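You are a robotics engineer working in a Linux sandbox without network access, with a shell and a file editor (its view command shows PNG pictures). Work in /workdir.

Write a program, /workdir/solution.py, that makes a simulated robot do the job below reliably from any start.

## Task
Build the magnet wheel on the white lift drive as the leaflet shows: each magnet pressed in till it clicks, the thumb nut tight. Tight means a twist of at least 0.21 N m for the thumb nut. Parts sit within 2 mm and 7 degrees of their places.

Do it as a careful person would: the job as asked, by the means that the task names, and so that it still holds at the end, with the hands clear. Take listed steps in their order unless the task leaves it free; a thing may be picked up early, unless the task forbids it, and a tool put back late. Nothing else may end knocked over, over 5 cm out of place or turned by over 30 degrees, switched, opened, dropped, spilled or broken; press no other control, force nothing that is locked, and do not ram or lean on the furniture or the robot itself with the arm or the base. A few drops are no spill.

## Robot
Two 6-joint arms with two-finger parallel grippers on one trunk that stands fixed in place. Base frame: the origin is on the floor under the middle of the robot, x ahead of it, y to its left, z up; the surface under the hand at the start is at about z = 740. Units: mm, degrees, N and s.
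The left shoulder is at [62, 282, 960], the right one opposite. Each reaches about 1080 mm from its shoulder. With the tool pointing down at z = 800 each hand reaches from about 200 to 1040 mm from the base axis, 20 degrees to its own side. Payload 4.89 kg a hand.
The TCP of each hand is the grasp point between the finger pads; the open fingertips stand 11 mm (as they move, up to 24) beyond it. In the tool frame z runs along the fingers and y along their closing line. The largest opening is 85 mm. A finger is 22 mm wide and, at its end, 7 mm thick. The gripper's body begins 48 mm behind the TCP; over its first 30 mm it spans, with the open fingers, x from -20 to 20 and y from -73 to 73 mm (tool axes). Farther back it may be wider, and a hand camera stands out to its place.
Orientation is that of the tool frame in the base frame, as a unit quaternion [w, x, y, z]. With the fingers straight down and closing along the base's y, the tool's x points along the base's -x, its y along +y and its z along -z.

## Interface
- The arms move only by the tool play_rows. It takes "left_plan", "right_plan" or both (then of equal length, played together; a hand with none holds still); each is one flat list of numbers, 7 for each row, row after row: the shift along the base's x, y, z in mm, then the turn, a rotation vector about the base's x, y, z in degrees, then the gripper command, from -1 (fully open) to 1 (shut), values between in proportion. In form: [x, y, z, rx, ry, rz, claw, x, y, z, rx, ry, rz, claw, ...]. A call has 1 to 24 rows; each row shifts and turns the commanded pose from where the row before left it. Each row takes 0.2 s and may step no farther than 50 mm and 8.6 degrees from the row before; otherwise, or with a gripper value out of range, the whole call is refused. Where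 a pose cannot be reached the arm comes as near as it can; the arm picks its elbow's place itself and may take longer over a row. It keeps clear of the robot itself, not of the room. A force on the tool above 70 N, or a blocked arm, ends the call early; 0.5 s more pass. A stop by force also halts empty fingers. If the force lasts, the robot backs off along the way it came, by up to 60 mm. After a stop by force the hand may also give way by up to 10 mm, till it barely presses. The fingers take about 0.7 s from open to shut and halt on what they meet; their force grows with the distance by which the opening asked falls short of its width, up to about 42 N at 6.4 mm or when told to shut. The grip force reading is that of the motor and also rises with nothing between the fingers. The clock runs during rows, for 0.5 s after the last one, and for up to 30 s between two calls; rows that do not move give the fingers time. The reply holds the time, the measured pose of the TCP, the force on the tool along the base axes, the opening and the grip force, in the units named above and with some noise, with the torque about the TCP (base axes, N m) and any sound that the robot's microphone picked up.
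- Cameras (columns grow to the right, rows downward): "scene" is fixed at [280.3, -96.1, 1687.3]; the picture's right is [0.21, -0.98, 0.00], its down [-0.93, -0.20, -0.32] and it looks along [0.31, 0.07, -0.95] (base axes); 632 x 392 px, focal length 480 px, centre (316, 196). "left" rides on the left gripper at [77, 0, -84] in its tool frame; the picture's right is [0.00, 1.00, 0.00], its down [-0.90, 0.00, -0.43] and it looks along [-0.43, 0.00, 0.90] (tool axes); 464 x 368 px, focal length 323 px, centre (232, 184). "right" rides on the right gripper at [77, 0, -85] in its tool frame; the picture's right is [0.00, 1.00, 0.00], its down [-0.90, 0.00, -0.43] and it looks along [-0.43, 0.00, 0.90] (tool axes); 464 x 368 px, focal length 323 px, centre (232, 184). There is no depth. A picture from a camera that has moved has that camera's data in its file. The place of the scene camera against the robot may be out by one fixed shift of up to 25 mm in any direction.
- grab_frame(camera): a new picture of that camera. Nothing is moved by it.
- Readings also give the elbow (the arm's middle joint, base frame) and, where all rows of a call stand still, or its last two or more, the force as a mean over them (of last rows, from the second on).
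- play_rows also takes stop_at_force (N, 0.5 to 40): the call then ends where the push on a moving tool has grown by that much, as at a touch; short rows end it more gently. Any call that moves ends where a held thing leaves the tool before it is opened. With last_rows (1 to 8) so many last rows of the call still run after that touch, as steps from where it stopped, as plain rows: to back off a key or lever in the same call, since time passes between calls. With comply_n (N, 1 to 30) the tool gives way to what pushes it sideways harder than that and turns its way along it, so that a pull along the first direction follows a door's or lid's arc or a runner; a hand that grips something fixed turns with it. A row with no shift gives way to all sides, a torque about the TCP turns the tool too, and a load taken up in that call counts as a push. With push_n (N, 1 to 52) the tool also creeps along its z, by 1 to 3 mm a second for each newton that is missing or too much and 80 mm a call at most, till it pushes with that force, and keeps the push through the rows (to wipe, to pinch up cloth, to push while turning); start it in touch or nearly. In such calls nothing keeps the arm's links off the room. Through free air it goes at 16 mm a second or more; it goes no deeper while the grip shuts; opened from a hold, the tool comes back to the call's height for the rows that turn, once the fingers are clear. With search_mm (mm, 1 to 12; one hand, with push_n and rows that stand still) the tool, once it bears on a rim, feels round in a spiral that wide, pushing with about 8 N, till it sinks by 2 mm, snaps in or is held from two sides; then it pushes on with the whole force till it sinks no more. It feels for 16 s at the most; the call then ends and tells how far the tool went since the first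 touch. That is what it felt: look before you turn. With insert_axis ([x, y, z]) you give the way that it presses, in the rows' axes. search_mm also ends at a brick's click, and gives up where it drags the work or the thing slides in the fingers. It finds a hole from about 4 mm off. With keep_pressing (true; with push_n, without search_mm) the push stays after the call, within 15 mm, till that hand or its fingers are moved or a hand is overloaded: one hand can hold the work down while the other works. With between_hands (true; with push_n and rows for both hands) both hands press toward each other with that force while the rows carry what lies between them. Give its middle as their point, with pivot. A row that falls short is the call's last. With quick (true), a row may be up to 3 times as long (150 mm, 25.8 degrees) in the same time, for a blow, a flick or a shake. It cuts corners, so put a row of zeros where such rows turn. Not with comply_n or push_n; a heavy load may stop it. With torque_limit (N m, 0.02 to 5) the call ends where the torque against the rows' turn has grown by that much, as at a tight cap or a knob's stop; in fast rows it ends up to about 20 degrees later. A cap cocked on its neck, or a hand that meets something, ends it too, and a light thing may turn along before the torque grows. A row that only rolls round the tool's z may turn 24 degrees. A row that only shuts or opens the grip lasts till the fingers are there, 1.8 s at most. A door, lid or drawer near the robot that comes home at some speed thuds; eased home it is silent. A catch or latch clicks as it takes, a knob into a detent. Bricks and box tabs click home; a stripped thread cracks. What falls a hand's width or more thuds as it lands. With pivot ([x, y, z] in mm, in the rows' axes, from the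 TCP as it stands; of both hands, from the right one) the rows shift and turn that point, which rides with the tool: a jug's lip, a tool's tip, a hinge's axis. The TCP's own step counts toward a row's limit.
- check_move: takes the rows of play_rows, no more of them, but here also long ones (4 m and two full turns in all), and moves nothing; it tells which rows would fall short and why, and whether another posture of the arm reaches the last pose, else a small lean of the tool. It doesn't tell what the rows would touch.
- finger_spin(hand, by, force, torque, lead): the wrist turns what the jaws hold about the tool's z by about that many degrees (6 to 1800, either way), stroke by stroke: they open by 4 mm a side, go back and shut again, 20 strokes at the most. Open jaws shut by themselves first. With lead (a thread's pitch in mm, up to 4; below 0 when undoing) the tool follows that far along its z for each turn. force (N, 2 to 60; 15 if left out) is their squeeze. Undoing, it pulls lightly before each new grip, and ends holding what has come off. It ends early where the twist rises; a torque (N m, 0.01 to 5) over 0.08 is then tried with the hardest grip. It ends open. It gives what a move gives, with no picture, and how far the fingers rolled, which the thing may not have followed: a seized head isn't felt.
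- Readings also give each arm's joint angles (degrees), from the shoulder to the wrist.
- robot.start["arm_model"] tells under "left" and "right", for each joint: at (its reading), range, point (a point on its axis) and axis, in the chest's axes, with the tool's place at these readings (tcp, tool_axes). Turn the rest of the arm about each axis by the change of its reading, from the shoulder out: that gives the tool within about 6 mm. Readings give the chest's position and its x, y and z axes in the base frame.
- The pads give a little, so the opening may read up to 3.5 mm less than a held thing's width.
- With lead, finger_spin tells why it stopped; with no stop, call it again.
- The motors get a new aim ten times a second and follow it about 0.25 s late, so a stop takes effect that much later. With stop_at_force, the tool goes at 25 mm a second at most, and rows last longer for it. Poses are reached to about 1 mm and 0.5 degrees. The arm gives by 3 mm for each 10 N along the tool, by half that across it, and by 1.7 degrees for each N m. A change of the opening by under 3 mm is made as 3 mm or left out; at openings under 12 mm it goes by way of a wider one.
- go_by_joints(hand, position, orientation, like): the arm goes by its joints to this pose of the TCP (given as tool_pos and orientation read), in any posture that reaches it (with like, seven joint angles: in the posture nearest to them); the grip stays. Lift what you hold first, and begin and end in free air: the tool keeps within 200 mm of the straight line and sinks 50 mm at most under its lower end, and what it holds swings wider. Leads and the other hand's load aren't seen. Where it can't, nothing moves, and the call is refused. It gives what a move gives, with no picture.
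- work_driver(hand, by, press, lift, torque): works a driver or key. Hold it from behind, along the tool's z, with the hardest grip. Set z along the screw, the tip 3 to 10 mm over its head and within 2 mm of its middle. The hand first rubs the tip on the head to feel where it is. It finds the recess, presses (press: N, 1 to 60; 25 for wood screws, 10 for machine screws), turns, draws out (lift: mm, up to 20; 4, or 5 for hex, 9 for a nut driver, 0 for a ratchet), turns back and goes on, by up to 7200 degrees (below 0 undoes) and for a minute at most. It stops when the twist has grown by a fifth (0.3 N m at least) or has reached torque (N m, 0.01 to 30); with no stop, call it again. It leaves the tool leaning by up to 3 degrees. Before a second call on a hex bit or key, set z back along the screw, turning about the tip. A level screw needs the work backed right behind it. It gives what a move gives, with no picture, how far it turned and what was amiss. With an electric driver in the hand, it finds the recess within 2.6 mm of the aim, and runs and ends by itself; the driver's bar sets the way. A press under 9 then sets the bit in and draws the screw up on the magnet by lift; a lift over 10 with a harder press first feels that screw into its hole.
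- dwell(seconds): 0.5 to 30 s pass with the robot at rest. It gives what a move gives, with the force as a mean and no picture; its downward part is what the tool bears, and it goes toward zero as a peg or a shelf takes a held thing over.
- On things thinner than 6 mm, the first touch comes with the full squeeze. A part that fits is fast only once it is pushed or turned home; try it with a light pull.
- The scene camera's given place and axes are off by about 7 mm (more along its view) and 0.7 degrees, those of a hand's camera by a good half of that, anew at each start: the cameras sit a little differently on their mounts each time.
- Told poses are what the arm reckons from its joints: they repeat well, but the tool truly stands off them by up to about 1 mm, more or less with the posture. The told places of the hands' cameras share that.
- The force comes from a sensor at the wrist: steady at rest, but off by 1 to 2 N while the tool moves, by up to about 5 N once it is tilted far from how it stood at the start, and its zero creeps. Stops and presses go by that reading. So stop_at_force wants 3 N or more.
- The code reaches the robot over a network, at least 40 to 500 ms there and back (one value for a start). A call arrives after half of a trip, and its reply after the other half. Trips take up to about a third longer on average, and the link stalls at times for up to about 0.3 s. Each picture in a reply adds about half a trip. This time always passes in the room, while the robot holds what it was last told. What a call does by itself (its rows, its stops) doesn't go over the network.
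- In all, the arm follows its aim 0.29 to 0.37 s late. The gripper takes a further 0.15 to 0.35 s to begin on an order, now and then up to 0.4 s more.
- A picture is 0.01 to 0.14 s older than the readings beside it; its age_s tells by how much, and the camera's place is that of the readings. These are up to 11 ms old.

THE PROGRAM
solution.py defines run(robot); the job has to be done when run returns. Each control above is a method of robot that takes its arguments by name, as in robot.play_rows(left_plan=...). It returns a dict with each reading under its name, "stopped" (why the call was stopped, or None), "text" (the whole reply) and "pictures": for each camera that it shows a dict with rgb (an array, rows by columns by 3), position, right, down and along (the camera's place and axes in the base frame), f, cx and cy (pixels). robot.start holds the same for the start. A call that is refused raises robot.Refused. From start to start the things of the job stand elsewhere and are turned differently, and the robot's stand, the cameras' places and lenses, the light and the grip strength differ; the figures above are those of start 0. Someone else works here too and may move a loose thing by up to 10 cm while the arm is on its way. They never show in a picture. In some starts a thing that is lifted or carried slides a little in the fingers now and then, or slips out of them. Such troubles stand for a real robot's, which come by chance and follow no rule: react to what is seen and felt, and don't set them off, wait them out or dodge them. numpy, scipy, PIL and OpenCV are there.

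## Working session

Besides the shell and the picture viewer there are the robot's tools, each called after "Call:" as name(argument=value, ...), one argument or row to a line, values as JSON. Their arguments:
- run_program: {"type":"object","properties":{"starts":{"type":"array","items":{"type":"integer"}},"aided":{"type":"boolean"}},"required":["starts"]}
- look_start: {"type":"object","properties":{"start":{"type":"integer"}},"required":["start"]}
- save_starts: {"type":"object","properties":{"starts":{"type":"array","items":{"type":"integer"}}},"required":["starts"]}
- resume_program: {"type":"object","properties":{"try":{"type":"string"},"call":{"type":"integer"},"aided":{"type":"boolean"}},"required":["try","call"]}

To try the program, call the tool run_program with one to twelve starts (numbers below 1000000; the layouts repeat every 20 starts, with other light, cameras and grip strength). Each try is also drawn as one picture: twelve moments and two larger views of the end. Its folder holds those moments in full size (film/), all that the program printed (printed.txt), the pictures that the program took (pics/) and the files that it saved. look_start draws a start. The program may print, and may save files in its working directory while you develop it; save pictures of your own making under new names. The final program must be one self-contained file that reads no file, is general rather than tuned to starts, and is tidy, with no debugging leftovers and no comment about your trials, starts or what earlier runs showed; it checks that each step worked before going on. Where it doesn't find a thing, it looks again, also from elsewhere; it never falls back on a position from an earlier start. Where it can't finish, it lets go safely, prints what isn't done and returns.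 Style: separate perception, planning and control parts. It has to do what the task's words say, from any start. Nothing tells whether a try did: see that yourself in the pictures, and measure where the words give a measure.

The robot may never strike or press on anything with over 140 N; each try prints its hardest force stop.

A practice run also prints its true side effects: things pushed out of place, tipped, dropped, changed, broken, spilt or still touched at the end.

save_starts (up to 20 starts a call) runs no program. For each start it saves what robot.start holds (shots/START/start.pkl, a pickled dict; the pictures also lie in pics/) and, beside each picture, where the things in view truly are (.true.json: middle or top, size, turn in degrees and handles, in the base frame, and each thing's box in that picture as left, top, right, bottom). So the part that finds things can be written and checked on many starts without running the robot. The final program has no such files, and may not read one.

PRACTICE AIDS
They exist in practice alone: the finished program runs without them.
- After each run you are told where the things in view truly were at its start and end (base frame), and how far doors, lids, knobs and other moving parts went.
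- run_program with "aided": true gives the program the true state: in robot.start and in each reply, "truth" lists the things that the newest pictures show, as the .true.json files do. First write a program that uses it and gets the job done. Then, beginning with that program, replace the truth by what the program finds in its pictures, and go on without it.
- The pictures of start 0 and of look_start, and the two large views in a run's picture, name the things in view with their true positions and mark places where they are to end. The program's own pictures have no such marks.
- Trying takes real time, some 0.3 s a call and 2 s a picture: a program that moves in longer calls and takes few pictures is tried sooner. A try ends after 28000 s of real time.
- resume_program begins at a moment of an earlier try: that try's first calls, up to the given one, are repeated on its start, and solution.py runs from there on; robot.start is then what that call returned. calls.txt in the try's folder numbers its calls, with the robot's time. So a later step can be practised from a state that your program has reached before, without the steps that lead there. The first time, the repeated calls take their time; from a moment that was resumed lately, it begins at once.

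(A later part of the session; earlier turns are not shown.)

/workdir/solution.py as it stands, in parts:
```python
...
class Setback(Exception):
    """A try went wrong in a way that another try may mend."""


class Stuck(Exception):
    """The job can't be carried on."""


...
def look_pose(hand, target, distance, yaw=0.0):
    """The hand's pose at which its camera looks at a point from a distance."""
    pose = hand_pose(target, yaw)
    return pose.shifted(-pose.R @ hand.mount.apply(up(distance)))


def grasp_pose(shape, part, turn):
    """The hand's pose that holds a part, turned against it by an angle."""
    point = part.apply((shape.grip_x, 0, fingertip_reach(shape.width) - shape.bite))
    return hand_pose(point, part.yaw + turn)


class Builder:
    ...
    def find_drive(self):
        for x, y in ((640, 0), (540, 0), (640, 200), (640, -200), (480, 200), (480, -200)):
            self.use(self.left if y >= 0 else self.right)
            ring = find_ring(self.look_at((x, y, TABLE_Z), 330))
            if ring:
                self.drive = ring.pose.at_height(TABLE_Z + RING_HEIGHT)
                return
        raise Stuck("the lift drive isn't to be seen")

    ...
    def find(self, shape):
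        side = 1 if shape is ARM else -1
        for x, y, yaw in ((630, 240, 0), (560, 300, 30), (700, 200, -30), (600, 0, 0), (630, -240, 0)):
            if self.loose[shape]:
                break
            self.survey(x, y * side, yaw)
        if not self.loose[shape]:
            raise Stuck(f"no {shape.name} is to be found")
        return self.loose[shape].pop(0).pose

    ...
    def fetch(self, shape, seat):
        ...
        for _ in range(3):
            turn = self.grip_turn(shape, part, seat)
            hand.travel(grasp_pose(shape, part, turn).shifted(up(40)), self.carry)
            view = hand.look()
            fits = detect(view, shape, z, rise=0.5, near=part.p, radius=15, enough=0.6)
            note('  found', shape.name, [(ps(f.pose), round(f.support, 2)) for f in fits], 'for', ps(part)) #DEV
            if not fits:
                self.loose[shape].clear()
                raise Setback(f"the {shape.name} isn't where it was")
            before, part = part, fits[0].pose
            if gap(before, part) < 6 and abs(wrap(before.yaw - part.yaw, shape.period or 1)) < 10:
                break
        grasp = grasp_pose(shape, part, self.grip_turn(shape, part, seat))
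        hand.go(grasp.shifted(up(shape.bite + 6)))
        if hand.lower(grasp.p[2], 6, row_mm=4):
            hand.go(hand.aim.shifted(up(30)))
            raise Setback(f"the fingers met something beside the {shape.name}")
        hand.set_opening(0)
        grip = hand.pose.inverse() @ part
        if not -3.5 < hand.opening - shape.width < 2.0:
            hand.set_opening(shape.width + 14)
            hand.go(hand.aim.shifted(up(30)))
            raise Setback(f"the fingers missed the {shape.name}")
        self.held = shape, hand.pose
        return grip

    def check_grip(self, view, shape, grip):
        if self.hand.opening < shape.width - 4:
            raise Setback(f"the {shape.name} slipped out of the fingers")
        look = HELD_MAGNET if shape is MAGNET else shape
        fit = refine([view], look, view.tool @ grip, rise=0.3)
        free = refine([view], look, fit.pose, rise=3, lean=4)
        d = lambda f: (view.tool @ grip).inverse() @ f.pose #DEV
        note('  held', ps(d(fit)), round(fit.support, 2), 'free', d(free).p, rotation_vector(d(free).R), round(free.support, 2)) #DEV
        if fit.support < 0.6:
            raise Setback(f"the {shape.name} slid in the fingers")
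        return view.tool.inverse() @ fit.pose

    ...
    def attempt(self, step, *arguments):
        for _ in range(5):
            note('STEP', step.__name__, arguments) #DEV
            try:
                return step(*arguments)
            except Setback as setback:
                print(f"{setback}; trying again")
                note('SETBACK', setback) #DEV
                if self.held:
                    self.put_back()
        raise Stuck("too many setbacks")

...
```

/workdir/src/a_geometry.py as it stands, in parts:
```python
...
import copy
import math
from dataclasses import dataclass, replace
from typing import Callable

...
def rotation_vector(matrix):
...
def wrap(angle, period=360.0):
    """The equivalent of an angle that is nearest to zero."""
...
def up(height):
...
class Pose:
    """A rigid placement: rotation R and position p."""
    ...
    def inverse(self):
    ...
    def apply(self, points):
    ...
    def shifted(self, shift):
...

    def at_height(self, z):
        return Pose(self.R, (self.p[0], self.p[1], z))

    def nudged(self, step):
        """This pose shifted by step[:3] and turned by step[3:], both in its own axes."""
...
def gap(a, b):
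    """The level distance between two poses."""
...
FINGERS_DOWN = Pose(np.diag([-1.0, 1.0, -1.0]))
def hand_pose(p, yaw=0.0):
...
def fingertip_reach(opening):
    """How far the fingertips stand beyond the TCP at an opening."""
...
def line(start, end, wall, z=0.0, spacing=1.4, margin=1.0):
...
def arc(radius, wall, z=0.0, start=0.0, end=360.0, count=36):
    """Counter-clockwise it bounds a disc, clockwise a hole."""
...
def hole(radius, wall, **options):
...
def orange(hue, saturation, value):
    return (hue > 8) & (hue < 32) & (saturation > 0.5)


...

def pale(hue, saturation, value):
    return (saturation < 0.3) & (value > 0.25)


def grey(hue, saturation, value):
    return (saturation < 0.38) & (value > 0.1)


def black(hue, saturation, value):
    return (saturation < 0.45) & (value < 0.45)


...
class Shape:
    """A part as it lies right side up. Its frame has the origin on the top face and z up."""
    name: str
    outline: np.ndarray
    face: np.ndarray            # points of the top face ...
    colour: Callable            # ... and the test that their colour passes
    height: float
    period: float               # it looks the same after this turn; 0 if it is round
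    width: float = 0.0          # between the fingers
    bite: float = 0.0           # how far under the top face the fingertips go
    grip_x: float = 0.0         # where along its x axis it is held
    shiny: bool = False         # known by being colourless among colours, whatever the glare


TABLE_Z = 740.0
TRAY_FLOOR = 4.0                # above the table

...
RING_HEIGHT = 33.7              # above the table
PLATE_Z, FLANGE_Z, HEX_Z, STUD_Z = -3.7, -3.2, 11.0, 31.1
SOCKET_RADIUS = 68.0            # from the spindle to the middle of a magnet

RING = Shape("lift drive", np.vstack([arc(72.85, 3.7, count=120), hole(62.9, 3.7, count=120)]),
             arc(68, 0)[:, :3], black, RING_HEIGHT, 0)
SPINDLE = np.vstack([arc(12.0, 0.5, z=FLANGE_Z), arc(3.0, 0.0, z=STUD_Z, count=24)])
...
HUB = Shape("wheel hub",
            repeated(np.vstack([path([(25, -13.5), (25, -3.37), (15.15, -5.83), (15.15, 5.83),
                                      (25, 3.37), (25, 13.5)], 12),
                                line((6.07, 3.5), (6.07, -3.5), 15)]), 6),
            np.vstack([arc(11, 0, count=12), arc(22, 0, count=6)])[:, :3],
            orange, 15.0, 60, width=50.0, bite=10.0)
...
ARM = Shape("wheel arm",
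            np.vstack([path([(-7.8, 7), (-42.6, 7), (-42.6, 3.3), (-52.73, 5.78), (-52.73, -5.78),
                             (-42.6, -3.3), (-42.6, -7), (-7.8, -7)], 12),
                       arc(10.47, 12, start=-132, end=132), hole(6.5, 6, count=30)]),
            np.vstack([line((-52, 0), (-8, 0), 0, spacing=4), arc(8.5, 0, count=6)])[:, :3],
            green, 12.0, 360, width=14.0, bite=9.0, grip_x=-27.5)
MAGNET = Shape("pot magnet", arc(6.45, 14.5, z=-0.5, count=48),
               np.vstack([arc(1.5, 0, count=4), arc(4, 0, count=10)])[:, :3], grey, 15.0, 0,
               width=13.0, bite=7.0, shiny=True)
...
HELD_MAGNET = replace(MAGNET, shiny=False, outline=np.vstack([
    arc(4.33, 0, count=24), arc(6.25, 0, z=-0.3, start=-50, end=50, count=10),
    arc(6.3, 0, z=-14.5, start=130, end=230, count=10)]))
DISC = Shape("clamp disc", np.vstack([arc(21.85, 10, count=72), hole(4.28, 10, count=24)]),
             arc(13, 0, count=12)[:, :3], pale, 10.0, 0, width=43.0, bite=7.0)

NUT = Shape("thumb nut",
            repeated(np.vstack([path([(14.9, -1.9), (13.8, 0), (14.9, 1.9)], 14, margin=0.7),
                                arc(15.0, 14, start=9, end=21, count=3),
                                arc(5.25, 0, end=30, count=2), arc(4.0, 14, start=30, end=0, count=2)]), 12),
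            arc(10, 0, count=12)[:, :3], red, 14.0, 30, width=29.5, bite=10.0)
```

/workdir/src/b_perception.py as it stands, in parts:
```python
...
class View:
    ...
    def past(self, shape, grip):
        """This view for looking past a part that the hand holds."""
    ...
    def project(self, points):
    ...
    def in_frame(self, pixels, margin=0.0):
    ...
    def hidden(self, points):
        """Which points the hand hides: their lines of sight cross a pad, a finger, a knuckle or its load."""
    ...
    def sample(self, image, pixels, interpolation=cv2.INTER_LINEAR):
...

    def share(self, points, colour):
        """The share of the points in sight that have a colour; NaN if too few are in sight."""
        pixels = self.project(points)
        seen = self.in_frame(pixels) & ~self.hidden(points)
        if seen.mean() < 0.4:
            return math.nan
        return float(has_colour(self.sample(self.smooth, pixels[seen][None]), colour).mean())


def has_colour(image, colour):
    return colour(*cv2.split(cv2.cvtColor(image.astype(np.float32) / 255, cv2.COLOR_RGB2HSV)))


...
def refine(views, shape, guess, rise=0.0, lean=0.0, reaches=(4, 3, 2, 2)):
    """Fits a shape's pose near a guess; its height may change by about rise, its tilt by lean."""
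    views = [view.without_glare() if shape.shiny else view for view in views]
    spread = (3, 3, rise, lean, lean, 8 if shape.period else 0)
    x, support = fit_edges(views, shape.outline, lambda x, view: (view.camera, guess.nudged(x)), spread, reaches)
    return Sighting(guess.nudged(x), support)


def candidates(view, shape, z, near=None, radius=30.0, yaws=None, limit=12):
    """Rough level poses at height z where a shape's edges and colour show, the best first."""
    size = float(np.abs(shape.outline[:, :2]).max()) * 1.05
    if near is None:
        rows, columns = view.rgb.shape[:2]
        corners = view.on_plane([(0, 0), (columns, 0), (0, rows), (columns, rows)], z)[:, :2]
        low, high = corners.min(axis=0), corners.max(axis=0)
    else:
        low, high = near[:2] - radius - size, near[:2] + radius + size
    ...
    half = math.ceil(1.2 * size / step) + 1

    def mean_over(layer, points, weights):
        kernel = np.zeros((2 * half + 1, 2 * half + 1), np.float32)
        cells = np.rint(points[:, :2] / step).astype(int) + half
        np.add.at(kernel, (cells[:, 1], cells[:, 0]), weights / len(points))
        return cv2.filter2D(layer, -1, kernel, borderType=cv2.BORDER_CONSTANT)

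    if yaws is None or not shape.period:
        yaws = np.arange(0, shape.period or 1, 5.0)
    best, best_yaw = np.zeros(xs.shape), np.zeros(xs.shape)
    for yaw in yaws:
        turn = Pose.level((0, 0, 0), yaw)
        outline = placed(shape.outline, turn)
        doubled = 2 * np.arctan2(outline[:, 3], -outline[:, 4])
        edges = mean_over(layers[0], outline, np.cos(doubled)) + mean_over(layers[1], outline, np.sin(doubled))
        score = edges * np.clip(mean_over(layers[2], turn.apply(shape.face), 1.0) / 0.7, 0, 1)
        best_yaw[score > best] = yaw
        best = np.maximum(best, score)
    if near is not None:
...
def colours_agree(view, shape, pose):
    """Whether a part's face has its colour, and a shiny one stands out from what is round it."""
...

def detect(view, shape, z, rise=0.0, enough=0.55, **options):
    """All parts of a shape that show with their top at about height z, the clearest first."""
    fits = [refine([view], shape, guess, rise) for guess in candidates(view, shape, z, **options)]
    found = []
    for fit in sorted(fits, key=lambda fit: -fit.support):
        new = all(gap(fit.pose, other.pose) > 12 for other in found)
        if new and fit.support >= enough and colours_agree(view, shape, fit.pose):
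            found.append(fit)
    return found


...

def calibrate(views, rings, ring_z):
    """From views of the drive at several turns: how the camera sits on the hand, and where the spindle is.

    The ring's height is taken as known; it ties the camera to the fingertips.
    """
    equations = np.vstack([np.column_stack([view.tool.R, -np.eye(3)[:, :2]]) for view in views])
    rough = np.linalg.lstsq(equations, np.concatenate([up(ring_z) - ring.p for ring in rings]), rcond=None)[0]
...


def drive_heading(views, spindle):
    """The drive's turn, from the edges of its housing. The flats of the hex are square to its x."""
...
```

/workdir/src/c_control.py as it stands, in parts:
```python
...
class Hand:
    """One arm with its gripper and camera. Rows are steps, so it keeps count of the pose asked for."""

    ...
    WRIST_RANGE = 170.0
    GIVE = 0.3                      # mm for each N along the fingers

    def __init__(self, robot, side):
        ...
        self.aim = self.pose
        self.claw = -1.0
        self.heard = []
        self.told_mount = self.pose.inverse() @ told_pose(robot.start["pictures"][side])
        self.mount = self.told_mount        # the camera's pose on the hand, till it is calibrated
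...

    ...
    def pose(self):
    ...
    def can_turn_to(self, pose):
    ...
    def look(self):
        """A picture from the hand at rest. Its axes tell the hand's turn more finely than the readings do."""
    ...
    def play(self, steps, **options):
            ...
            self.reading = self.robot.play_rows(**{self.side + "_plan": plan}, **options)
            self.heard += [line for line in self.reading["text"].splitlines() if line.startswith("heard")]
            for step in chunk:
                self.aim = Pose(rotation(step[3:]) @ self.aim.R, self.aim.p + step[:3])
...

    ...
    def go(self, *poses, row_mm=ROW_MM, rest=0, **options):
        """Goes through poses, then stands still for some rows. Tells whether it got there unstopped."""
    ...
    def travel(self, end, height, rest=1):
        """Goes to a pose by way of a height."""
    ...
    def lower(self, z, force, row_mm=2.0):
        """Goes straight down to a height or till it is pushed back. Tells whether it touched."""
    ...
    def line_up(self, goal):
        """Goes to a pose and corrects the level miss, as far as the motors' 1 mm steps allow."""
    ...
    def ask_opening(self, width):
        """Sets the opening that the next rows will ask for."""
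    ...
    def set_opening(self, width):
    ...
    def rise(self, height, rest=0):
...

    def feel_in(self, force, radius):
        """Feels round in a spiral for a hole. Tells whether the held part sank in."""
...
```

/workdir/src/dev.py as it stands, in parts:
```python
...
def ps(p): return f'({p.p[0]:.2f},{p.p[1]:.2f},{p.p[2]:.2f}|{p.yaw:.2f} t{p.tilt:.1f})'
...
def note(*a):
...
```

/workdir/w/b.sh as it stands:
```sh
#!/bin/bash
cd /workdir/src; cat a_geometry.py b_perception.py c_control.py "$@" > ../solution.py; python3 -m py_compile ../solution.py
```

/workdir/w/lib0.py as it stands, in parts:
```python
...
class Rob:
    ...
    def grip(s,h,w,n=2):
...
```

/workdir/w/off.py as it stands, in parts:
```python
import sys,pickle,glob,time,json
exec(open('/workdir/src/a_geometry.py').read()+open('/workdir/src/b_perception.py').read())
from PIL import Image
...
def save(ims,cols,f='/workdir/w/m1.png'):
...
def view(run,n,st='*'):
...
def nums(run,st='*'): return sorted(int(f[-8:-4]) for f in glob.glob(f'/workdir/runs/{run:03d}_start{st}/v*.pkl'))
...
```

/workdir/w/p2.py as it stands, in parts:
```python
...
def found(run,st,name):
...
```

View /workdir/w/m2.png

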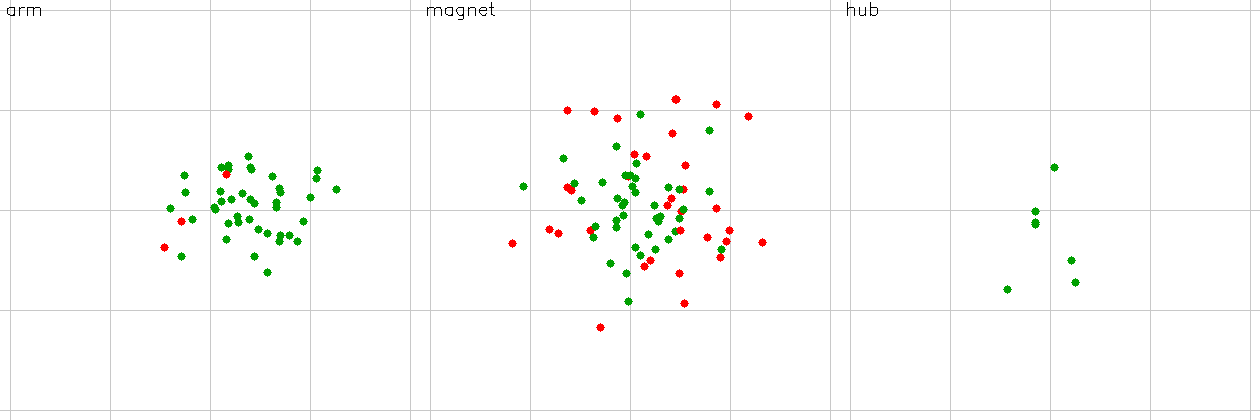

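```bash
cd /workdir/w; grep -h '^spin' ../runs/014_*/log.txt | sed -E 's/ t[0-9.]+//g' | cut -c1-80 | head -24 | paste - - - | cut -c1-240; cat > p8.py <<'E'
from p2 import *
def hsv(v,P):
    px=v.project(P); ok=v.in_frame(px)&~v.hidden(P)
    if not ok.any(): return np.zeros((0,3))
    h=cv2.cvtColor(v.sample(v.smooth,px[ok][None])/255,cv2.COLOR_RGB2HSV)[0]; return h
for sh in (HUB,ARM,MAGNET,DISC,NUT):
    out=[]
    for run,st in [(13,s) for s in range(4)]+[(14,s) for s in (4,5,6,7,9,10,11)]:
        H=[]
        for n,p in found(run,st,sh.name)[:3]:
            v=view(run,n,st)
            for f in detect(v,sh,p[2],near=p,radius=8,enough=.6)[:1]: H.append(hsv(v,f.pose.apply(sh.face)))
        if H:
            H=np.vstack(H); H[:,0]=wrap(H[:,0]) if sh in (NUT,HUB) else H[:,0]; out.append(np.r_[np.percentile(H,10,axis=0),np.percentile(H,90,axis=0)])
    out=np.array(out); print(sh.name,len(out),'lo',out[:,:3].min(0),'hi',out[:,3:].max(0))
v=view(14,35,4); 
for n in nums(14,8)[-6:]:
    v=view(14,n,8); print(np.percentile(hsv(v,RING.face+(635,26,773.7)),(50,90),axis=0).ravel(),end=' ')
E
python3 p8.py; python3 - <<'E'
import pickle,json,numpy as np
from PIL import Image
ims=[np.array(pickle.load(open(f'/workdir/shots/{s}/start.pkl','rb'))['pictures']['scene']['rgb']) for s in (8,12,17,19)]
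ims=[i[:392,:632] for i in ims]
ims=[np.pad(i,((0,392-i.shape[0]),(0,632-i.shape[1]),(0,0))) for i in ims]
Image.fromarray(np.vstack([np.hstack(ims[:2]),np.hstack(ims[2:])])).save('/workdir/w/m1.png')
E
```

```text
spin (-0.15,-0.48,5.19|-120.14) seen (0.21,0.16,4.71|29.65) 0.9296875	spin (-0.26,0.02,3.80|-120.45) seen (0.44,0.85,2.13|-0.28) 0.890625	spin (0.98,1.14,3.50|24.41) seen (-1.63,-0.75,3.47|2.11) 0.3230769230769231
spin (-0.82,0.21,4.78|-119.86) seen (-0.44,0.70,4.57|0.51) 0.9375	spin (-0.65,-0.03,1.88|-119.70) seen (-0.39,0.33,1.45|31.33) 0.90625	spin (-0.26,0.45,1.39|27.53) seen (-0.55,0.18,0.02|12.95) 0.808
spin (-0.50,-0.45,3.89|-119.70) seen (-0.22,-0.11,4.14|29.97) 0.953125	spin (-1.12,-1.27,-0.41|-119.04) seen (-0.49,-0.38,0.72|1.16) 0.9296875	spin (0.15,0.25,-0.60|19.71) seen (-0.24,0.27,-0.01|5.07) 0.8870967741935484
spin (-0.60,-0.72,3.77|-119.55) seen (-0.16,0.09,4.19|15.06) 0.8870967741935484	spin (-0.32,0.27,1.87|-119.29) seen (-0.29,0.50,1.00|15.60) 0.9354838709677419	spin (-0.25,0.56,2.07|36.45) seen (-0.58,0.32,0.28|19.96) 0.864
spin (-0.71,-0.21,5.54|-118.98) seen (-0.43,0.19,4.83|30.14) 0.96875	spin (-0.05,0.36,2.93|-118.98) seen (-0.39,0.32,1.67|29.88) 0.9296875	spin (-0.91,0.01,3.03|25.17) seen (-2.02,-0.67,3.06|4.54) 0.296875
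spin (-0.33,-1.25,5.06|-120.25) seen (0.09,-0.74,4.70|30.22) 0.952755905511811	spin (-0.43,-0.85,1.95|-120.25) seen (-0.37,-0.55,1.58|31.00) 0.9133858267716536	spin (-0.72,-0.39,1.75|17.50) seen (-1.35,-0.67,0.25|0.90) 0.8467741935483871
spin (-0.22,-0.42,6.41|-120.15) seen (0.10,-0.03,5.07|1.69) 0.8740157480314961	spin (-0.71,-0.43,4.11|-120.41) seen (-0.13,0.32,2.14|3.00) 0.8661417322834646	spin (-0.98,0.00,3.21|52.56) seen (-1.04,-0.98,2.62|6.06) 0.28225806451612906
wheel hub 11 lo [20.49  0.75  0.48] hi [24.66  0.85  1.  ]
wheel arm 11 lo [127.31   0.49   0.5 ] hi [151.67   0.76   1.  ]
pot magnet 11 lo [8.94 0.01 0.26] hi [348.97   0.2    0.52]
clamp disc 10 lo [23.4   0.01  0.47] hi [210.8    0.18   0.94]
thumb nut 9 lo [1.17 0.67 0.35] hi [5.25 0.76 0.77]
[148.01   0.03   0.3  196.07   0.04   0.4 ] [134.54   0.02   0.26 186.53   0.04   0.3 ] [117.02   0.02   0.63 251.     0.06   1.  ] [167.51   0.03   0.32 199.15   0.05   0.52] [ 99.98   0.03   0.76 184.36   0.06   1.  ] [ 98.04   0.02   0.33 192.61   0.07   0.78] 
```

View /workdir/w/m1.png

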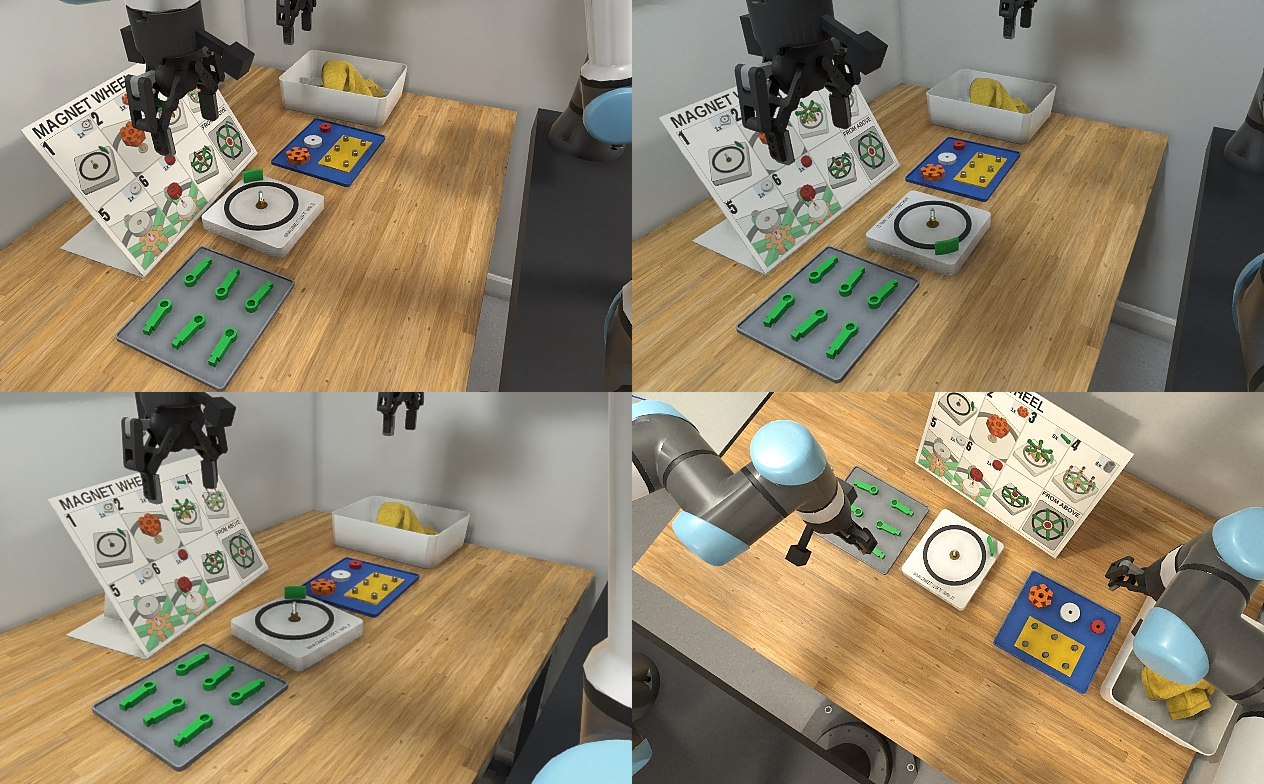

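```bash
cd /workdir/src; cp d_planning.py old_d1.py; python3 - <<'E'
s=open('a_geometry.py').read()
s=s.replace('''def pale(hue, saturation, value):
    return (saturation < 0.3) & (value > 0.25)


def grey(hue, saturation, value):
    return (saturation < 0.38) & (value > 0.1)


def black(hue, saturation, value):
    return (saturation < 0.45) & (value < 0.45)
''','''def colourless(hue, saturation, value):
    return (saturation < 0.36) | (value < 0.15)
''')
s=s.replace('black, RING_HEIGHT','colourless, RING_HEIGHT').replace('grey, 15.0','colourless, 15.0').replace('pale, 10.0','colourless, 10.0')
s=s.replace("(hue > 8) & (hue < 32) & (saturation > 0.5)","(hue > 10) & (hue < 38) & (saturation > 0.5)")
s=s.replace('''    def at_height(self, z):''','''    def turned(self, angle):
        """This pose turned about its own z axis."""
        return self @ Pose.level((0, 0, 0), angle)

    def at_height(self, z):''')
s=s.replace('''# known by being colourless among colours, whatever the glare
''','''# known by being colourless among colours, whatever the glare

    def middle(self, pose):
        return pose.shifted(pose.R @ self.face.mean(axis=0))
''')
open('a_geometry.py','w').write(s)

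s=open('b_perception.py').read()
old=s[s.index("def detect(view"):s.index("def calibrate(")]
new='''def detect(views, shape, z, rise=0.0, lean=0.0, enough=0.7, guesses=(), **search):
    """The parts of a shape that all views show with their top at about height z, the clearest first."""
    guesses = [*guesses, *candidates(views[0], shape, z, **search)]
    fits = [refine(views, shape, guess, rise, lean) for guess in guesses]
    found = []
    for fit in sorted(fits, key=lambda fit: -fit.support):
        new = all(gap(shape.middle(fit.pose), shape.middle(other.pose)) > 12 for other in found)
        if new and fit.support >= enough and all(colours_agree(view, shape, fit.pose) for view in views):
            found.append(fit)
    return found


def measure(view, shape, place, heights=(0,), turns=(0,)):
    """Fits a part that should be at a place, but may stand higher, lower or turned by one of these."""
    fits = [refine([view], shape, place.shifted(up(height)).turned(turn), rise=2, lean=3)
            for height in heights for turn in turns]
    return max(fits, key=lambda fit: fit.support)


def measure_held(view, shape, expected):
    """Fits the part in the fingers. It counts as having slid only where the picture clearly says so."""
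    shape = HELD_MAGNET if shape is MAGNET else shape
    firm = refine([view], shape, expected, rise=0.3)
    slid = measure(view, shape, expected, heights=(0, -2.5, -5))
    change = expected.inverse() @ slid.pose
    clearly = abs(change.p[2]) > 1.4 or change.tilt > 2.5 or slid.support > firm.support + 0.15
    return slid if clearly and slid.support > firm.support else firm


def is_bare(view, centre, radius):
    """Whether a round patch of the table is of one colour all over."""
    points = centre + np.vstack([arc(r, 0, count=round(1.5 * r))[:, :3] for r in np.arange(2, radius, 4)])
    colours = view.colours(points)
    tints = colours / (colours.sum(axis=1, keepdims=True) + 1)
    return len(tints) > len(points) / 2 and np.mean(np.abs(tints - np.median(tints, axis=0)).max(axis=1) > 0.06) < 0.01


def find_ring(view, near=None):
    """The drive's ring as a camera sees it whose place may be off by a centimetre; or None."""
    fits = [fit for z in TABLE_Z + RING_HEIGHT + np.arange(-15, 16, 3)
            for fit in detect([view], RING, z, rise=5, enough=0.45, near=near, radius=120, limit=1)]
    return max(fits, key=lambda fit: fit.support, default=None)


'''
s=s.replace(old,new)
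old=s[s.index("    def share(self"):s.index("def has_colour")]
new='''    def colours(self, points):
        """The colours of those points that are in sight."""
        pixels = self.project(points)
        return self.sample(self.smooth, pixels[None])[0, self.in_frame(pixels) & ~self.hidden(points)]

    def share(self, points, colour):
        """The share of the points in sight that have a colour; NaN if too few are in sight."""
        colours = self.colours(points)
        return float(has_colour(colours[None], colour).mean()) if len(colours) > 0.4 * len(points) else math.nan


'''
s=s.replace(old,new)
s=s.replace('''    spread = (3, 3, rise, lean, lean, 8 if shape.period else 0)''','''    lean = 0.0 if shape.shiny else lean
    spread = (3, 3, rise, lean, lean, 8 if shape.period else 0)''')
s=s.replace("near=None, radius=30.0, yaws=None, limit=12)","near=None, radius=30.0, limit=24)")
s=s.replace('''    if yaws is None or not shape.period:
        yaws = np.arange(0, shape.period or 1, 5.0)
''','').replace("for yaw in yaws:","for yaw in np.arange(0, shape.period or 1, 5.0):")
open('b_perception.py','w').write(s)

s=open('c_control.py').read()
s=s.replace('''        self.heard = []
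''','''        self.clicked = False
''')
s=s.replace('''            self.heard += [line for line in self.reading["text"].splitlines() if line.startswith("heard")]
''','''            self.clicked |= bool(re.search(r"heard:.*(snap|click)", self.reading["text"]))
''')
old=s[s.index("    def feel_in"):]
new='''    def screw(self, angle, pitch, torque):
        """Turns what is between the fingers, stroke by stroke. Tells whether it met that torque."""
        self.reading = self.robot.finger_spin(hand=self.side, by=angle, force=15, torque=torque,
                                              lead=math.copysign(pitch, angle))
        self.aim = self.pose
        self.ask_opening(self.opening)
        return "torque asked" in self.reading["text"]


'''
s=s.replace(old,new).replace("    GIVE = 0.3                      # mm for each N along the fingers\n","")
open('c_control.py','w').write(s)
s=open('a_geometry.py').read()
s=s.replace('import math\n','import math\nimport re\n')
s=s.replace("SOCKET_RADIUS = 68.0 ","THREAD_PITCH = 1.25\nSOCKET_DEPTH = 6.0\nSOCKET_RADIUS = 68.0 ").replace("PLATE_Z, FLANGE_Z, HEX_Z, STUD_Z = -3.7, -3.2, 11.0, 31.1","PLATE_Z, FLANGE_Z, HEX_Z, STUD_Z = -3.7, -3.2, 11.0, 31.1").replace("hole(6.5, 6, count=30)","hole(6.5, SOCKET_DEPTH, count=30)")
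open('a_geometry.py','w').write(s)
E
cat > d_planning.py <<'E'
# ======================================================================================
# Planning: knowing where things are
# ======================================================================================

class Setback(Exception):
    """A try went wrong in a way that another try may mend."""


class Stuck(Exception):
    """The job can't be carried on."""


PARTS = (HUB, ARM, MAGNET, DISC, NUT)
HUB_TOP = FLANGE_Z + HUB.height
CARRY = 76.0                    # the TCP's height over the ring when it carries a part


def look_pose(hand, target, distance, yaw=0.0):
    """The hand's pose at which its camera looks at a point from a distance."""
    pose = hand_pose(target, yaw)
    return pose.shifted(-pose.R @ hand.mount.apply(up(distance)))


class Workplace:
    """What is known of the drive and the loose parts, and the looking that keeps it true.

    One hand works at a time, while the other stands aside.
    """

    # Points of the table to look at, with the hand's turn: first the part's own side, then all round.
    OUTLOOKS = ((630, 240, 0), (560, 300, 30), (700, 200, -30), (440, 130, 0), (630, -240, 0), (440, -130, 0),
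                (440, 400, 0), (680, 440, 0), (440, -400, 0), (620, 0, 60), (620, 0, -60))

    def __init__(self, robot):
        self.left, self.right = Hand(robot, "left"), Hand(robot, "right")
        self.hand = None
        self.ring_z = {}            # as each hand has felt it
        self.drive = None
        self.hub = Pose(p=up(HUB_TOP))      # in the drive's frame
        self.fitted = []            # shapes with their poses in the drive's frame
        self.loose = {shape: [] for shape in PARTS}

    @property
    def table(self):
        return self.drive.p[2] - RING_HEIGHT

    @property
    def carry(self):
        return self.drive.p[2] + CARRY

    def over_spindle(self, height, yaw=0.0):
        return Pose.level(self.drive.p + up(height), yaw)

    def slot(self, index):
        """The pose of the arm in one of the hub's slots."""
        return (self.drive @ self.hub).turned(60 * index) @ Pose(p=(SOCKET_RADIUS, 0, 0))

    def park(self, hand):
        side = 1 if hand is self.left else -1
        hand.travel(hand_pose((520, 370 * side, TABLE_Z + 220)), TABLE_Z + 140, rest=0)

    def use(self, hand):
        if self.hand not in (hand, None):
            self.park(self.hand)
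        self.hand = hand
        if self.drive:
            if hand not in self.ring_z:
                self.calibrate()
            self.drive = self.drive.at_height(self.ring_z[hand])
        return hand

    def use_hand_for(self, point):
        """Takes the hand on that side of the drive; near the middle, the one at work stays."""
        aside = point[1] - (self.drive.p[1] if self.drive else 0)
        return self.use(self.hand if self.hand and abs(aside) < 100 else self.left if aside >= 0 else self.right)

    def look_at(self, target, distance, yaw=0.0):
        self.hand.travel(look_pose(self.hand, target, distance, yaw), TABLE_Z + 120, rest=2)
        return self.hand.look()

    def look_twice(self, target, distance, yaw=0.0):
        """Two views of a place, far enough apart to tell heights."""
        self.use_hand_for(target).ask_opening(85)
        aside = Pose.level((0, 0, 0), yaw).apply((0, distance / 10, 0))
        return [self.look_at(target + aside * way, distance, yaw) for way in (1, -1)]

    # ---- the drive

    def find_drive(self):
        for x, y in ((640, 0), (540, 0), (640, 200), (640, -200), (480, 200), (480, -200)):
            self.use_hand_for((x, y))
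            ring = find_ring(self.look_at((x, y, TABLE_Z), 330))
            if ring:
                self.drive = ring.pose.at_height(TABLE_Z + RING_HEIGHT)
                self.use(self.hand)
                return
        raise Stuck("the lift drive isn't to be seen")

    def calibrate(self):
        """Ties the camera of the hand at work to its fingertips, by touching the drive and circling it."""
        hand = self.hand
        rings = (find_ring(self.look_at(self.drive.p, 200, yaw), self.drive.p) for yaw in (0, 40, -40))
        ring = next(filter(None, rings), None)
        if not ring:
            raise Stuck("the lift drive isn't to be seen")
        spindle = ring.pose.at_height(self.drive.p[2])
        hand.ask_opening(0)
        over = hand_pose(spindle.p + (-38, 0, fingertip_reach(0) + 6))
        hand.travel(over, self.carry)
        touched = hand.lower(over.p[2] - 20, 4, row_mm=1)
        spindle = spindle.at_height(hand.pose.p[2] - fingertip_reach(0) - PLATE_Z)
        hand.go(hand.aim.at_height(self.carry))
        hand.ask_opening(85)
        views, rings = [], []
        for yaw, distance, aside in ((0, 200, (0, 45, 0)), (100, 150, (0, 0, 0)), (0, 140, (0, -25, 0)),
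                                     (-100, 150, (0, 0, 0)), (-50, 210, (-40, 0, 0)), (50, 190, (0, 0, 0))):
            hand.go(look_pose(hand, spindle.p + aside, distance, yaw), rest=2)
            view = hand.look()
            ring = find_ring(view, spindle.p)
            if ring:
                views.append(view)
                rings.append(ring.pose)
        if not touched or len(views) < 3:
            raise Stuck("the lift drive couldn't be measured")
        hand.mount, fit = calibrate(views, rings, spindle.p[2])
        for view in views:
            view.camera = view.tool @ hand.mount
        self.drive = drive_heading(views, fit.pose).pose
        self.ring_z[hand] = self.drive.p[2]
        note('CAL', hand.side, len(views), hand.mount.p - hand.told_mount.p, rotation_vector(hand.told_mount.R.T @ hand.mount.R), fit.support, ps(self.drive), drive_heading(views, fit.pose).support) #DEV

    def find_drive_again(self):
        """Measures the drive anew from above, in case it has been moved."""
        self.hand.ask_opening(85)
        ring = find_ring(self.look_at(self.drive.p, 300), self.drive.p)
        if ring and gap(ring.pose, self.drive) > 3:
            views = [self.look_at(ring.pose.p, 210, yaw) for yaw in (-40, 40)]
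            spindle = refine(views, RING, ring.pose.at_height(self.drive.p[2]), reaches=(8, 6, 4, 3, 2))
            self.drive = drive_heading(views, spindle.pose).pose
            note('DRIVE MOVED', ps(self.drive)) #DEV

    def track_drive(self, view):
        fit = refine([view], RING, self.drive, reaches=(6, 4, 3, 2))
        note('  ring', ps(self.drive.inverse() @ fit.pose), round(fit.support, 2)) #DEV
        if fit.support < 0.3:
            raise Setback("the lift drive isn't where it was")
        self.drive = fit.pose

    def track_hub(self, view):
        """Follows the hub, which has a few degrees of play on its hex."""
        self.track_drive(view)
        fit = max((refine([view], HUB, (self.drive @ self.hub).turned(turn)) for turn in (0, -3, 3)),
                  key=lambda fit: fit.support)
        note('  hub', ps(self.drive.inverse() @ fit.pose), round(fit.support, 2)) #DEV
        if fit.support > 0.5 and gap(fit.pose, self.drive) < 1.5:
            self.hub = self.drive.inverse() @ fit.pose

    # ---- loose parts

    def take_note(self, shape, fits):
        """Adds sightings to the loose parts, unless they are known or belong to the wheel."""
        fitted = [self.drive @ pose for kind, pose in self.fitted if kind is shape]
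        for fit in fits:
            note('  survey', shape.name, ps(fit.pose), round(fit.support, 2)) #DEV
            if all(gap(fit.pose, pose) > 8 for pose in fitted + self.loose[shape]):
                self.loose[shape].append(fit.pose)

    def survey(self, x, y, yaw=0.0):
        views = self.look_twice(np.array([x, y, self.table]), 300, yaw)
        for shape in PARTS:
            fits = detect(views, shape, self.table + TRAY_FLOOR / 2 + shape.height, rise=3, lean=4)
            self.take_note(shape, [fit for fit in fits if gap(fit.pose, self.drive) > 85])

    def survey_drive(self, shape):
        """Looks for a part that lies loose on the drive or on the wheel."""
        views = self.look_twice(self.drive.p, 230)
        for floor in (PLATE_Z, 4, HUB_TOP):
            self.take_note(shape, detect(views, shape, self.drive.p[2] + floor + shape.height, rise=4, lean=8,
                                         near=self.drive.p, radius=120))

    def find(self, shape):
        """The pose of a loose part of a shape that lies right side up; or None."""
        side = 1 if shape is ARM else -1
        for x, y, yaw in self.OUTLOOKS:
            if not self.loose[shape]:
                self.survey(x, y * side, yaw)
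        return self.loose[shape].pop(0) if self.loose[shape] else None

    def bare_spot(self):
        """A point of the table in front of the trays with nothing round it."""
        side = 1 if self.hand is self.left else -1
        for y in (110, 210, 10, 310, -90):
            spot = np.array([400, y * side, self.table])
            if is_bare(self.look_at(spot, 230), spot, 50):
                return spot
        raise Stuck("there is no room to put a part down")


# ======================================================================================
# Planning: handling parts
# ======================================================================================

def grasp_pose(shape, part, turn):
    """The hand's pose that holds a part, turned against it by an angle."""
    return part @ hand_pose((shape.grip_x, 0, fingertip_reach(shape.width) - shape.bite), turn)


class Handler:
    """Picks parts up, carries them and sets them in."""

    # Offsets at which a part is offered to its place, a fresh look before each round.
    PECKS = (((0, 0), (0.55, 0), (-0.55, 0), (0, 0.55), (0, -0.55)),
             ((0, 0), (0.6, 0.6), (-0.6, -0.6), (-0.6, 0.6), (0.6, -0.6)),
             ((0, 0), (1.3, 0), (-1.3, 0), (0, 1.3), (0, -1.3)))
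    LEAST_BITE = 3.5

    def __init__(self, workplace):
        self.place = workplace
        self.shape = None           # of the part in the hand
        self.grip = None            # its pose in the hand's axes

    @property
    def hand(self):
        return self.place.hand

    @property
    def part(self):
        return self.hand.pose @ self.grip

    def turns(self, shape, part, seat):
        """The turns against a part with which the hand can take it, the best first."""
        if shape is ARM:
            return [turn for turn in (0, 180)
                    if all(self.hand.can_turn_to(grasp_pose(ARM, pose, turn)) for pose in (part, seat))][:1] * 3
        period = shape.period or 1
        best = wrap(90 + part.yaw, period) - part.yaw
        best = wrap(part.yaw + 90, period) - part.yaw
        return [best, best + 60, best - 60]

    def approach(self, shape, part, turn):
        """Goes over a part and measures it from there."""
        self.hand.travel(grasp_pose(shape, part, turn).shifted(up(40)), self.place.carry)
        fits = detect([self.hand.look()], shape, part.p[2], rise=0.7, lean=1, enough=0.6, guesses=[part],
                      near=part.p, radius=6)
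        note('  found', shape.name, [(ps(f.pose), round(f.support, 2)) for f in fits], 'for', ps(part)) #DEV
        if not fits or abs(wrap(fits[0].pose.yaw - part.yaw, shape.period or 1)) > 15:
            self.place.loose[shape].clear()
            raise Setback(f"the {shape.name} isn't where it was")
        fit = fits[0].pose
        return fit.turned(round((part.yaw - fit.yaw) / (shape.period or 1)) * (shape.period or 1))

    def pick(self, shape, part, seat=None):
        """Takes a part. Where the fingers come down on something, it tries them narrower and turned."""
        hand = self.place.use_hand_for(part.p)
        for turn, room in zip(self.turns(shape, part, seat), (14, 9, 5)):
            hand.ask_opening(shape.width + room)
            part = self.approach(shape, part, turn)
            grasp = grasp_pose(shape, part, turn)
            hand.go(grasp @ Pose(p=up(-shape.bite - 6)))
            hand.go(grasp, row_mm=4, stop_at_force=6)
            if hand.pose.p[2] - grasp.p[2] < shape.bite - self.LEAST_BITE:
                break
            hand.rise(30)
        else:
            raise Setback(f"the fingers find no room beside the {shape.name}")
        hand.set_opening(0)
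        self.shape, self.grip = shape, hand.pose.inverse() @ part
        if not -3.5 < hand.opening - shape.width < 2.0:
            self.let_go()
            self.place.loose[shape].clear()
            raise Setback(f"the fingers missed the {shape.name}")

    def fetch(self, shape, seat=None):
        part = self.place.find(shape)
        if not part:
            raise Stuck(f"no {shape.name} is to be found")
        self.pick(shape, part, seat)

    def check_hold(self):
        if self.hand.opening < self.shape.width - 5:
            shape, self.shape = self.shape, None
            raise Setback(f"the {shape.name} slipped out of the fingers")

    def look_at_grip(self):
        """Measures how the part sits in the fingers. Gives the view, for looking past it."""
        self.check_hold()
        view = self.hand.look()
        fit = measure_held(view, self.shape, view.tool @ self.grip)
        note('  held', ps((view.tool @ self.grip).inverse() @ fit.pose), round(fit.support, 2)) #DEV
        if fit.support < 0.55:
            raise Setback(f"the {self.shape.name} slid in the fingers")
        self.grip = view.tool.inverse() @ fit.pose
        return view.past(self.shape, self.grip)

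    def take_aim(self, seat, locate):
        """Brings the part over its seat and measures both from there. Gives the seat."""
        for _ in range(3):
            arrived = self.hand.travel((seat @ self.grip.inverse()).at_height(self.place.carry), self.place.carry, rest=2)
            self.check_hold()
            if not arrived:
                raise Setback("the hand met something on its way")
            before, seat = seat, locate(self.look_at_grip())
            if gap(before, seat) < 5:
                break
        return seat

    def offer(self, seat, offset, entry, force):
        """Lowers the part at an offset from its seat till it meets something. Gives how high it stays."""
        goal = seat @ Pose(p=(*offset, 0)) @ self.grip.inverse()
        self.hand.line_up(goal.shifted(up(entry + 2.5)))
        e = seat.inverse() @ self.part #DEV
        self.hand.lower(goal.p[2] - 1.5, force, row_mm=1)
        note('  PECK', self.shape.name, offset, ps(e), '->', ps(seat.inverse() @ self.part), self.hand.clicked) #DEV
        self.check_hold()
        return self.hand.pose.p[2] - goal.p[2]

    def set_in(self, seat, locate, entry, force):
        """Gets the part into its seat, which it enters by a depth. Gives the seat as last measured."""
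        for offsets in self.PECKS:
            seat = self.take_aim(seat, locate)
            if any(self.offer(seat, offset, entry, force) < entry - 2.5 for offset in offsets):
                return seat
        raise Setback(f"the {self.shape.name} doesn't go in")

    def let_go(self, rise=35):
        shape, self.shape = self.shape, None
        self.hand.set_opening(max(shape.width, self.hand.opening) + 9)
        self.hand.rise(rise, rest=2)

    def press(self, point, yaw, force):
        """Pushes down on a point with the shut fingertips. Gives how high over it they stop."""
        hand = self.hand
        goal = hand_pose(point + up(fingertip_reach(0)), yaw)
        hand.set_opening(0)
        hand.go(goal.shifted(up(12)))
        hand.lower(goal.p[2] - 15, force, row_mm=1)
        short = hand.pose.p[2] - goal.p[2]
        note('  PRESS', round(short, 2), hand.force, hand.clicked) #DEV
        hand.ask_opening(25)
        hand.rise(35, rest=2)
        return short

    def put_down(self):
        """Sets what the hand holds on a bare spot of the table."""
        hand, shape = self.hand, self.shape
        spot = self.place.bare_spot()
        level = Pose.level(spot + up(shape.height), (FINGERS_DOWN @ self.grip).yaw)
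        goal = (level @ self.grip.inverse()).shifted(spot + up(shape.height) - shape.middle(level).p)
        hand.travel(goal.shifted(up(25)), self.place.carry)
        hand.lower(goal.p[2] - 8, 4)
        self.let_go()
        self.place.loose[shape].clear()
        self.place.survey(*spot[:2])


# ======================================================================================
# Planning: the leaflet's steps
# ======================================================================================

class Builder:
    TRIES = 6
    TIGHT = 0.3                     # N m, with a margin over what is asked

    def __init__(self, robot):
        self.place = Workplace(robot)
        self.handler = Handler(self.place)
        self.steps = [("the wheel hub", HUB, self.fit_hub),
                      *((f"wheel arm {k + 1}", ARM, partial(self.fit_arm, k)) for k in range(6)),
                      *((f"magnet {k + 1}", MAGNET, partial(self.fit_magnet, k)) for k in range(6)),
                      ("the clamp disc", DISC, self.fit_disc), ("the thumb nut", NUT, self.fit_nut)]

    def sits(self, shape, seat, **options):
        """Whether the picture shows a part in its seat."""
        fit = measure(self.place.hand.look(), shape, seat, heights=(0, 3), **options)
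        miss = seat.inverse() @ fit.pose
        note('  SITS', shape.name, ps(miss), round(fit.support, 2)) #DEV
        return fit.support > 0.55 and gap(fit.pose, seat) < 3.5 and abs(miss.p[2]) < 2 and miss.tilt < 5

    def confirm(self, shape, seat, point, **options):
        """Checks a part that has been let go; if it isn't home, it is pressed at a point and checked again."""
        if not self.sits(shape, seat, **options):
            self.handler.press(seat.apply(point), self.place.hand.aim.yaw, 10)
            if not self.sits(shape, seat, **options):
                raise Setback(f"the {shape.name} doesn't sit in its place")
        return seat

    def fit_hub(self):
        place, handler = self.place, self.handler
        handler.fetch(HUB)
        turn = 60 * round(wrap((FINGERS_DOWN @ handler.grip).yaw - place.drive.yaw) / 60)

        def locate(view=None):
            if view:
                place.track_drive(view)
            return place.over_spindle(HUB_TOP, place.drive.yaw + turn)

        seat = handler.set_in(locate(), locate, entry=HEX_Z - FLANGE_Z, force=8)
        handler.let_go(45)
        return self.confirm(HUB, seat, (18, 10, 0))

    def fit_arm(self, index):
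        place, handler = self.place, self.handler
        handler.fetch(ARM, place.slot(index))

        def locate(view):
            place.track_hub(view)
            return place.slot(index).nudged((0.3, 0, 0, 0, 0, 0))       # the dovetail's play is all outward

        seat = handler.set_in(place.slot(index), locate, entry=ARM.height, force=8)
        if handler.part.p[2] - seat.p[2] > 1:
            place.hand.lower(place.hand.pose.p[2] - ARM.height, 15, row_mm=1)
        handler.let_go()
        return self.confirm(ARM, seat, (-38, 0, 0))

    def fit_magnet(self, index):
        place, handler = self.place, self.handler
        handler.fetch(MAGNET)
        hand = place.hand
        handler.grip = handler.grip.turned(-(FINGERS_DOWN @ handler.grip).yaw)
        turn = 0 if hand.can_turn_to(place.slot(index) @ FINGERS_DOWN) else 180
        in_socket = Pose.level(up(MAGNET.height - SOCKET_DEPTH), turn)

        def locate(view):
            place.track_hub(view)
            fit = max((refine([view], ARM, place.slot(index).nudged((0, swing, 0, 0, 0, swing))) for swing in (0, -2, 2)),
                      key=lambda fit: fit.support)
            note('  arm', ps(place.slot(index).inverse() @ fit.pose), round(fit.support, 2)) #DEV
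            if fit.support < 0.5:
                raise Setback("the magnet's socket isn't to be seen")
            return fit.pose @ in_socket

        hand.clicked = False
        seat = handler.set_in(place.slot(index) @ in_socket, locate, entry=SOCKET_DEPTH, force=7)
        if not hand.clicked:
            hand.lower(hand.pose.p[2] - SOCKET_DEPTH, 14, row_mm=1)
        handler.let_go(30)
        if not hand.clicked:
            handler.press(seat.p, hand.aim.yaw, 35)
        self.sits(MAGNET, seat) #DEV
        if not hand.clicked and not self.sits(MAGNET, seat):
            raise Setback("the magnet didn't click in")
        return seat

    def over_stud(self, shape, height):
        """Takes a round part. Gives its seat at a height over the ring, and a way to measure that anew."""
        self.handler.fetch(shape)
        yaw = (FINGERS_DOWN @ self.handler.grip).yaw

        def locate(view):
            self.place.track_drive(view)
            return self.place.over_spindle(height, yaw)

        return self.place.over_spindle(height, yaw), locate

    def fit_disc(self):
        seat = self.handler.set_in(*self.over_stud(DISC, HUB_TOP + DISC.height), entry=STUD_Z - HUB_TOP, force=5)
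        self.handler.let_go(45)
        return self.confirm(DISC, seat, (-16, 0, 0))

    def fit_nut(self):
        hand_over = HUB_TOP + DISC.height
        seat = self.handler.take_aim(*self.over_stud(NUT, hand_over + NUT.height))
        hand = self.place.hand
        self.handler.offer(seat, (0, 0), STUD_Z - hand_over, force=4)
        self.handler.shape = None
        for _ in range(7):
            tight = hand.screw(1080, THREAD_PITCH, self.TIGHT)
            fit = measure(hand.look(), NUT, seat, heights=(0, 3, 6, 9), turns=(0, 10, 20))
            height = fit.pose.p[2] - seat.p[2]
            note('  spin', tight, ps(seat.inverse() @ fit.pose), round(fit.support, 2)) #DEV
            if fit.support < 0.5:
                break
            if tight and height < 2.5:
                hand.rise(50)
                return seat
            if tight:
                hand.screw(-360, THREAD_PITCH, 2 * self.TIGHT)
        hand.rise(50)
        raise Setback("the thumb nut doesn't run down its thread")

    def attempt(self, shape, step):
        """Does a step; after a setback it frees the hand, looks the drive over and tries again."""
        place, handler = self.place, self.handler
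        for _ in range(self.TRIES):
            note('STEP', getattr(step, 'func', step).__name__, getattr(step, 'args', '')) #DEV
            try:
                seat = step()
                place.fitted.append((shape, place.drive.inverse() @ seat))
                return
            except Setback as setback:
                print(f"Setback: {setback}.")
                note('SETBACK', setback) #DEV
            if handler.shape:
                handler.put_down()
            place.loose[shape].clear()
            place.find_drive_again()
            place.survey_drive(shape)
        raise Stuck("too many setbacks")

    def build(self):
        self.place.find_drive()
        while self.steps:
            self.attempt(*self.steps[0][1:])
            self.steps.pop(0)

    def stand_clear(self):
        if self.handler.shape:
            self.handler.put_down()
        if self.place.hand:
            self.place.park(self.place.hand)


def run(robot):
    builder = Builder(robot)
    try:
        builder.build()
        print("The magnet wheel is built and its nut is tight.")
    except (Stuck, robot.Refused) as reason:
        print(f"Stopped: {reason}. Not fitted: {', '.join(name for name, _, _ in builder.steps)}.")
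        note('STUCK', reason) #DEV
    builder.stand_clear()
E
python3 - <<'E'
s=open('/workdir/src/d_planning.py').read()
s=s.replace('''        best = wrap(90 + part.yaw, period) - part.yaw
        best = wrap(part.yaw + 90, period) - part.yaw
''','''        best = wrap(part.yaw + 90, period) - part.yaw       # the fingers lie on the flats or notches
''')
open('/workdir/src/d_planning.py','w').write(s)
s=open('/workdir/src/a_geometry.py').read()
s=s.replace("from typing import","from functools import partial\nfrom typing import")
open('/workdir/src/a_geometry.py','w').write(s)
E
/workdir/w/b.sh d_planning.py dev.py; cd /workdir; python3 -m pyflakes solution.py 2>/dev/null | head
```

```text
(no output)
```

```bash
cd /workdir/src; python3 - <<'E'
s=open('d_planning.py').read()
s=s.replace('''            hand.go(grasp, row_mm=4, stop_at_force=6)
''','''            if not hand.go(grasp, row_mm=4, stop_at_force=6):
                hand.rise(1.5)
''')
open('d_planning.py','w').write(s)
E
/workdir/w/b.sh d_planning.py dev.py
cat > /workdir/w/sm.sh <<'E'
#!/bin/bash
# summary of a run: setbacks etc
for d in /workdir/runs/$1_start*; do echo "== ${d##*start}: $(grep -E 'SETBACK|STUCK|STEP|left the tool|DRIVE|PRESS|TURN' $d/log.txt | sed -E 's/^#([0-9]+).*left the tool.*/DROP#\1/' | awk '/^STEP/{s=$2 $3; next} {printf "[%s] %s; ", s, $0}' | sed 's/fit_//g; s/SETBACK the //g; s/,)/)/g')"; done
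E
chmod +x /workdir/w/sm.sh
```

```text
(no output)
```

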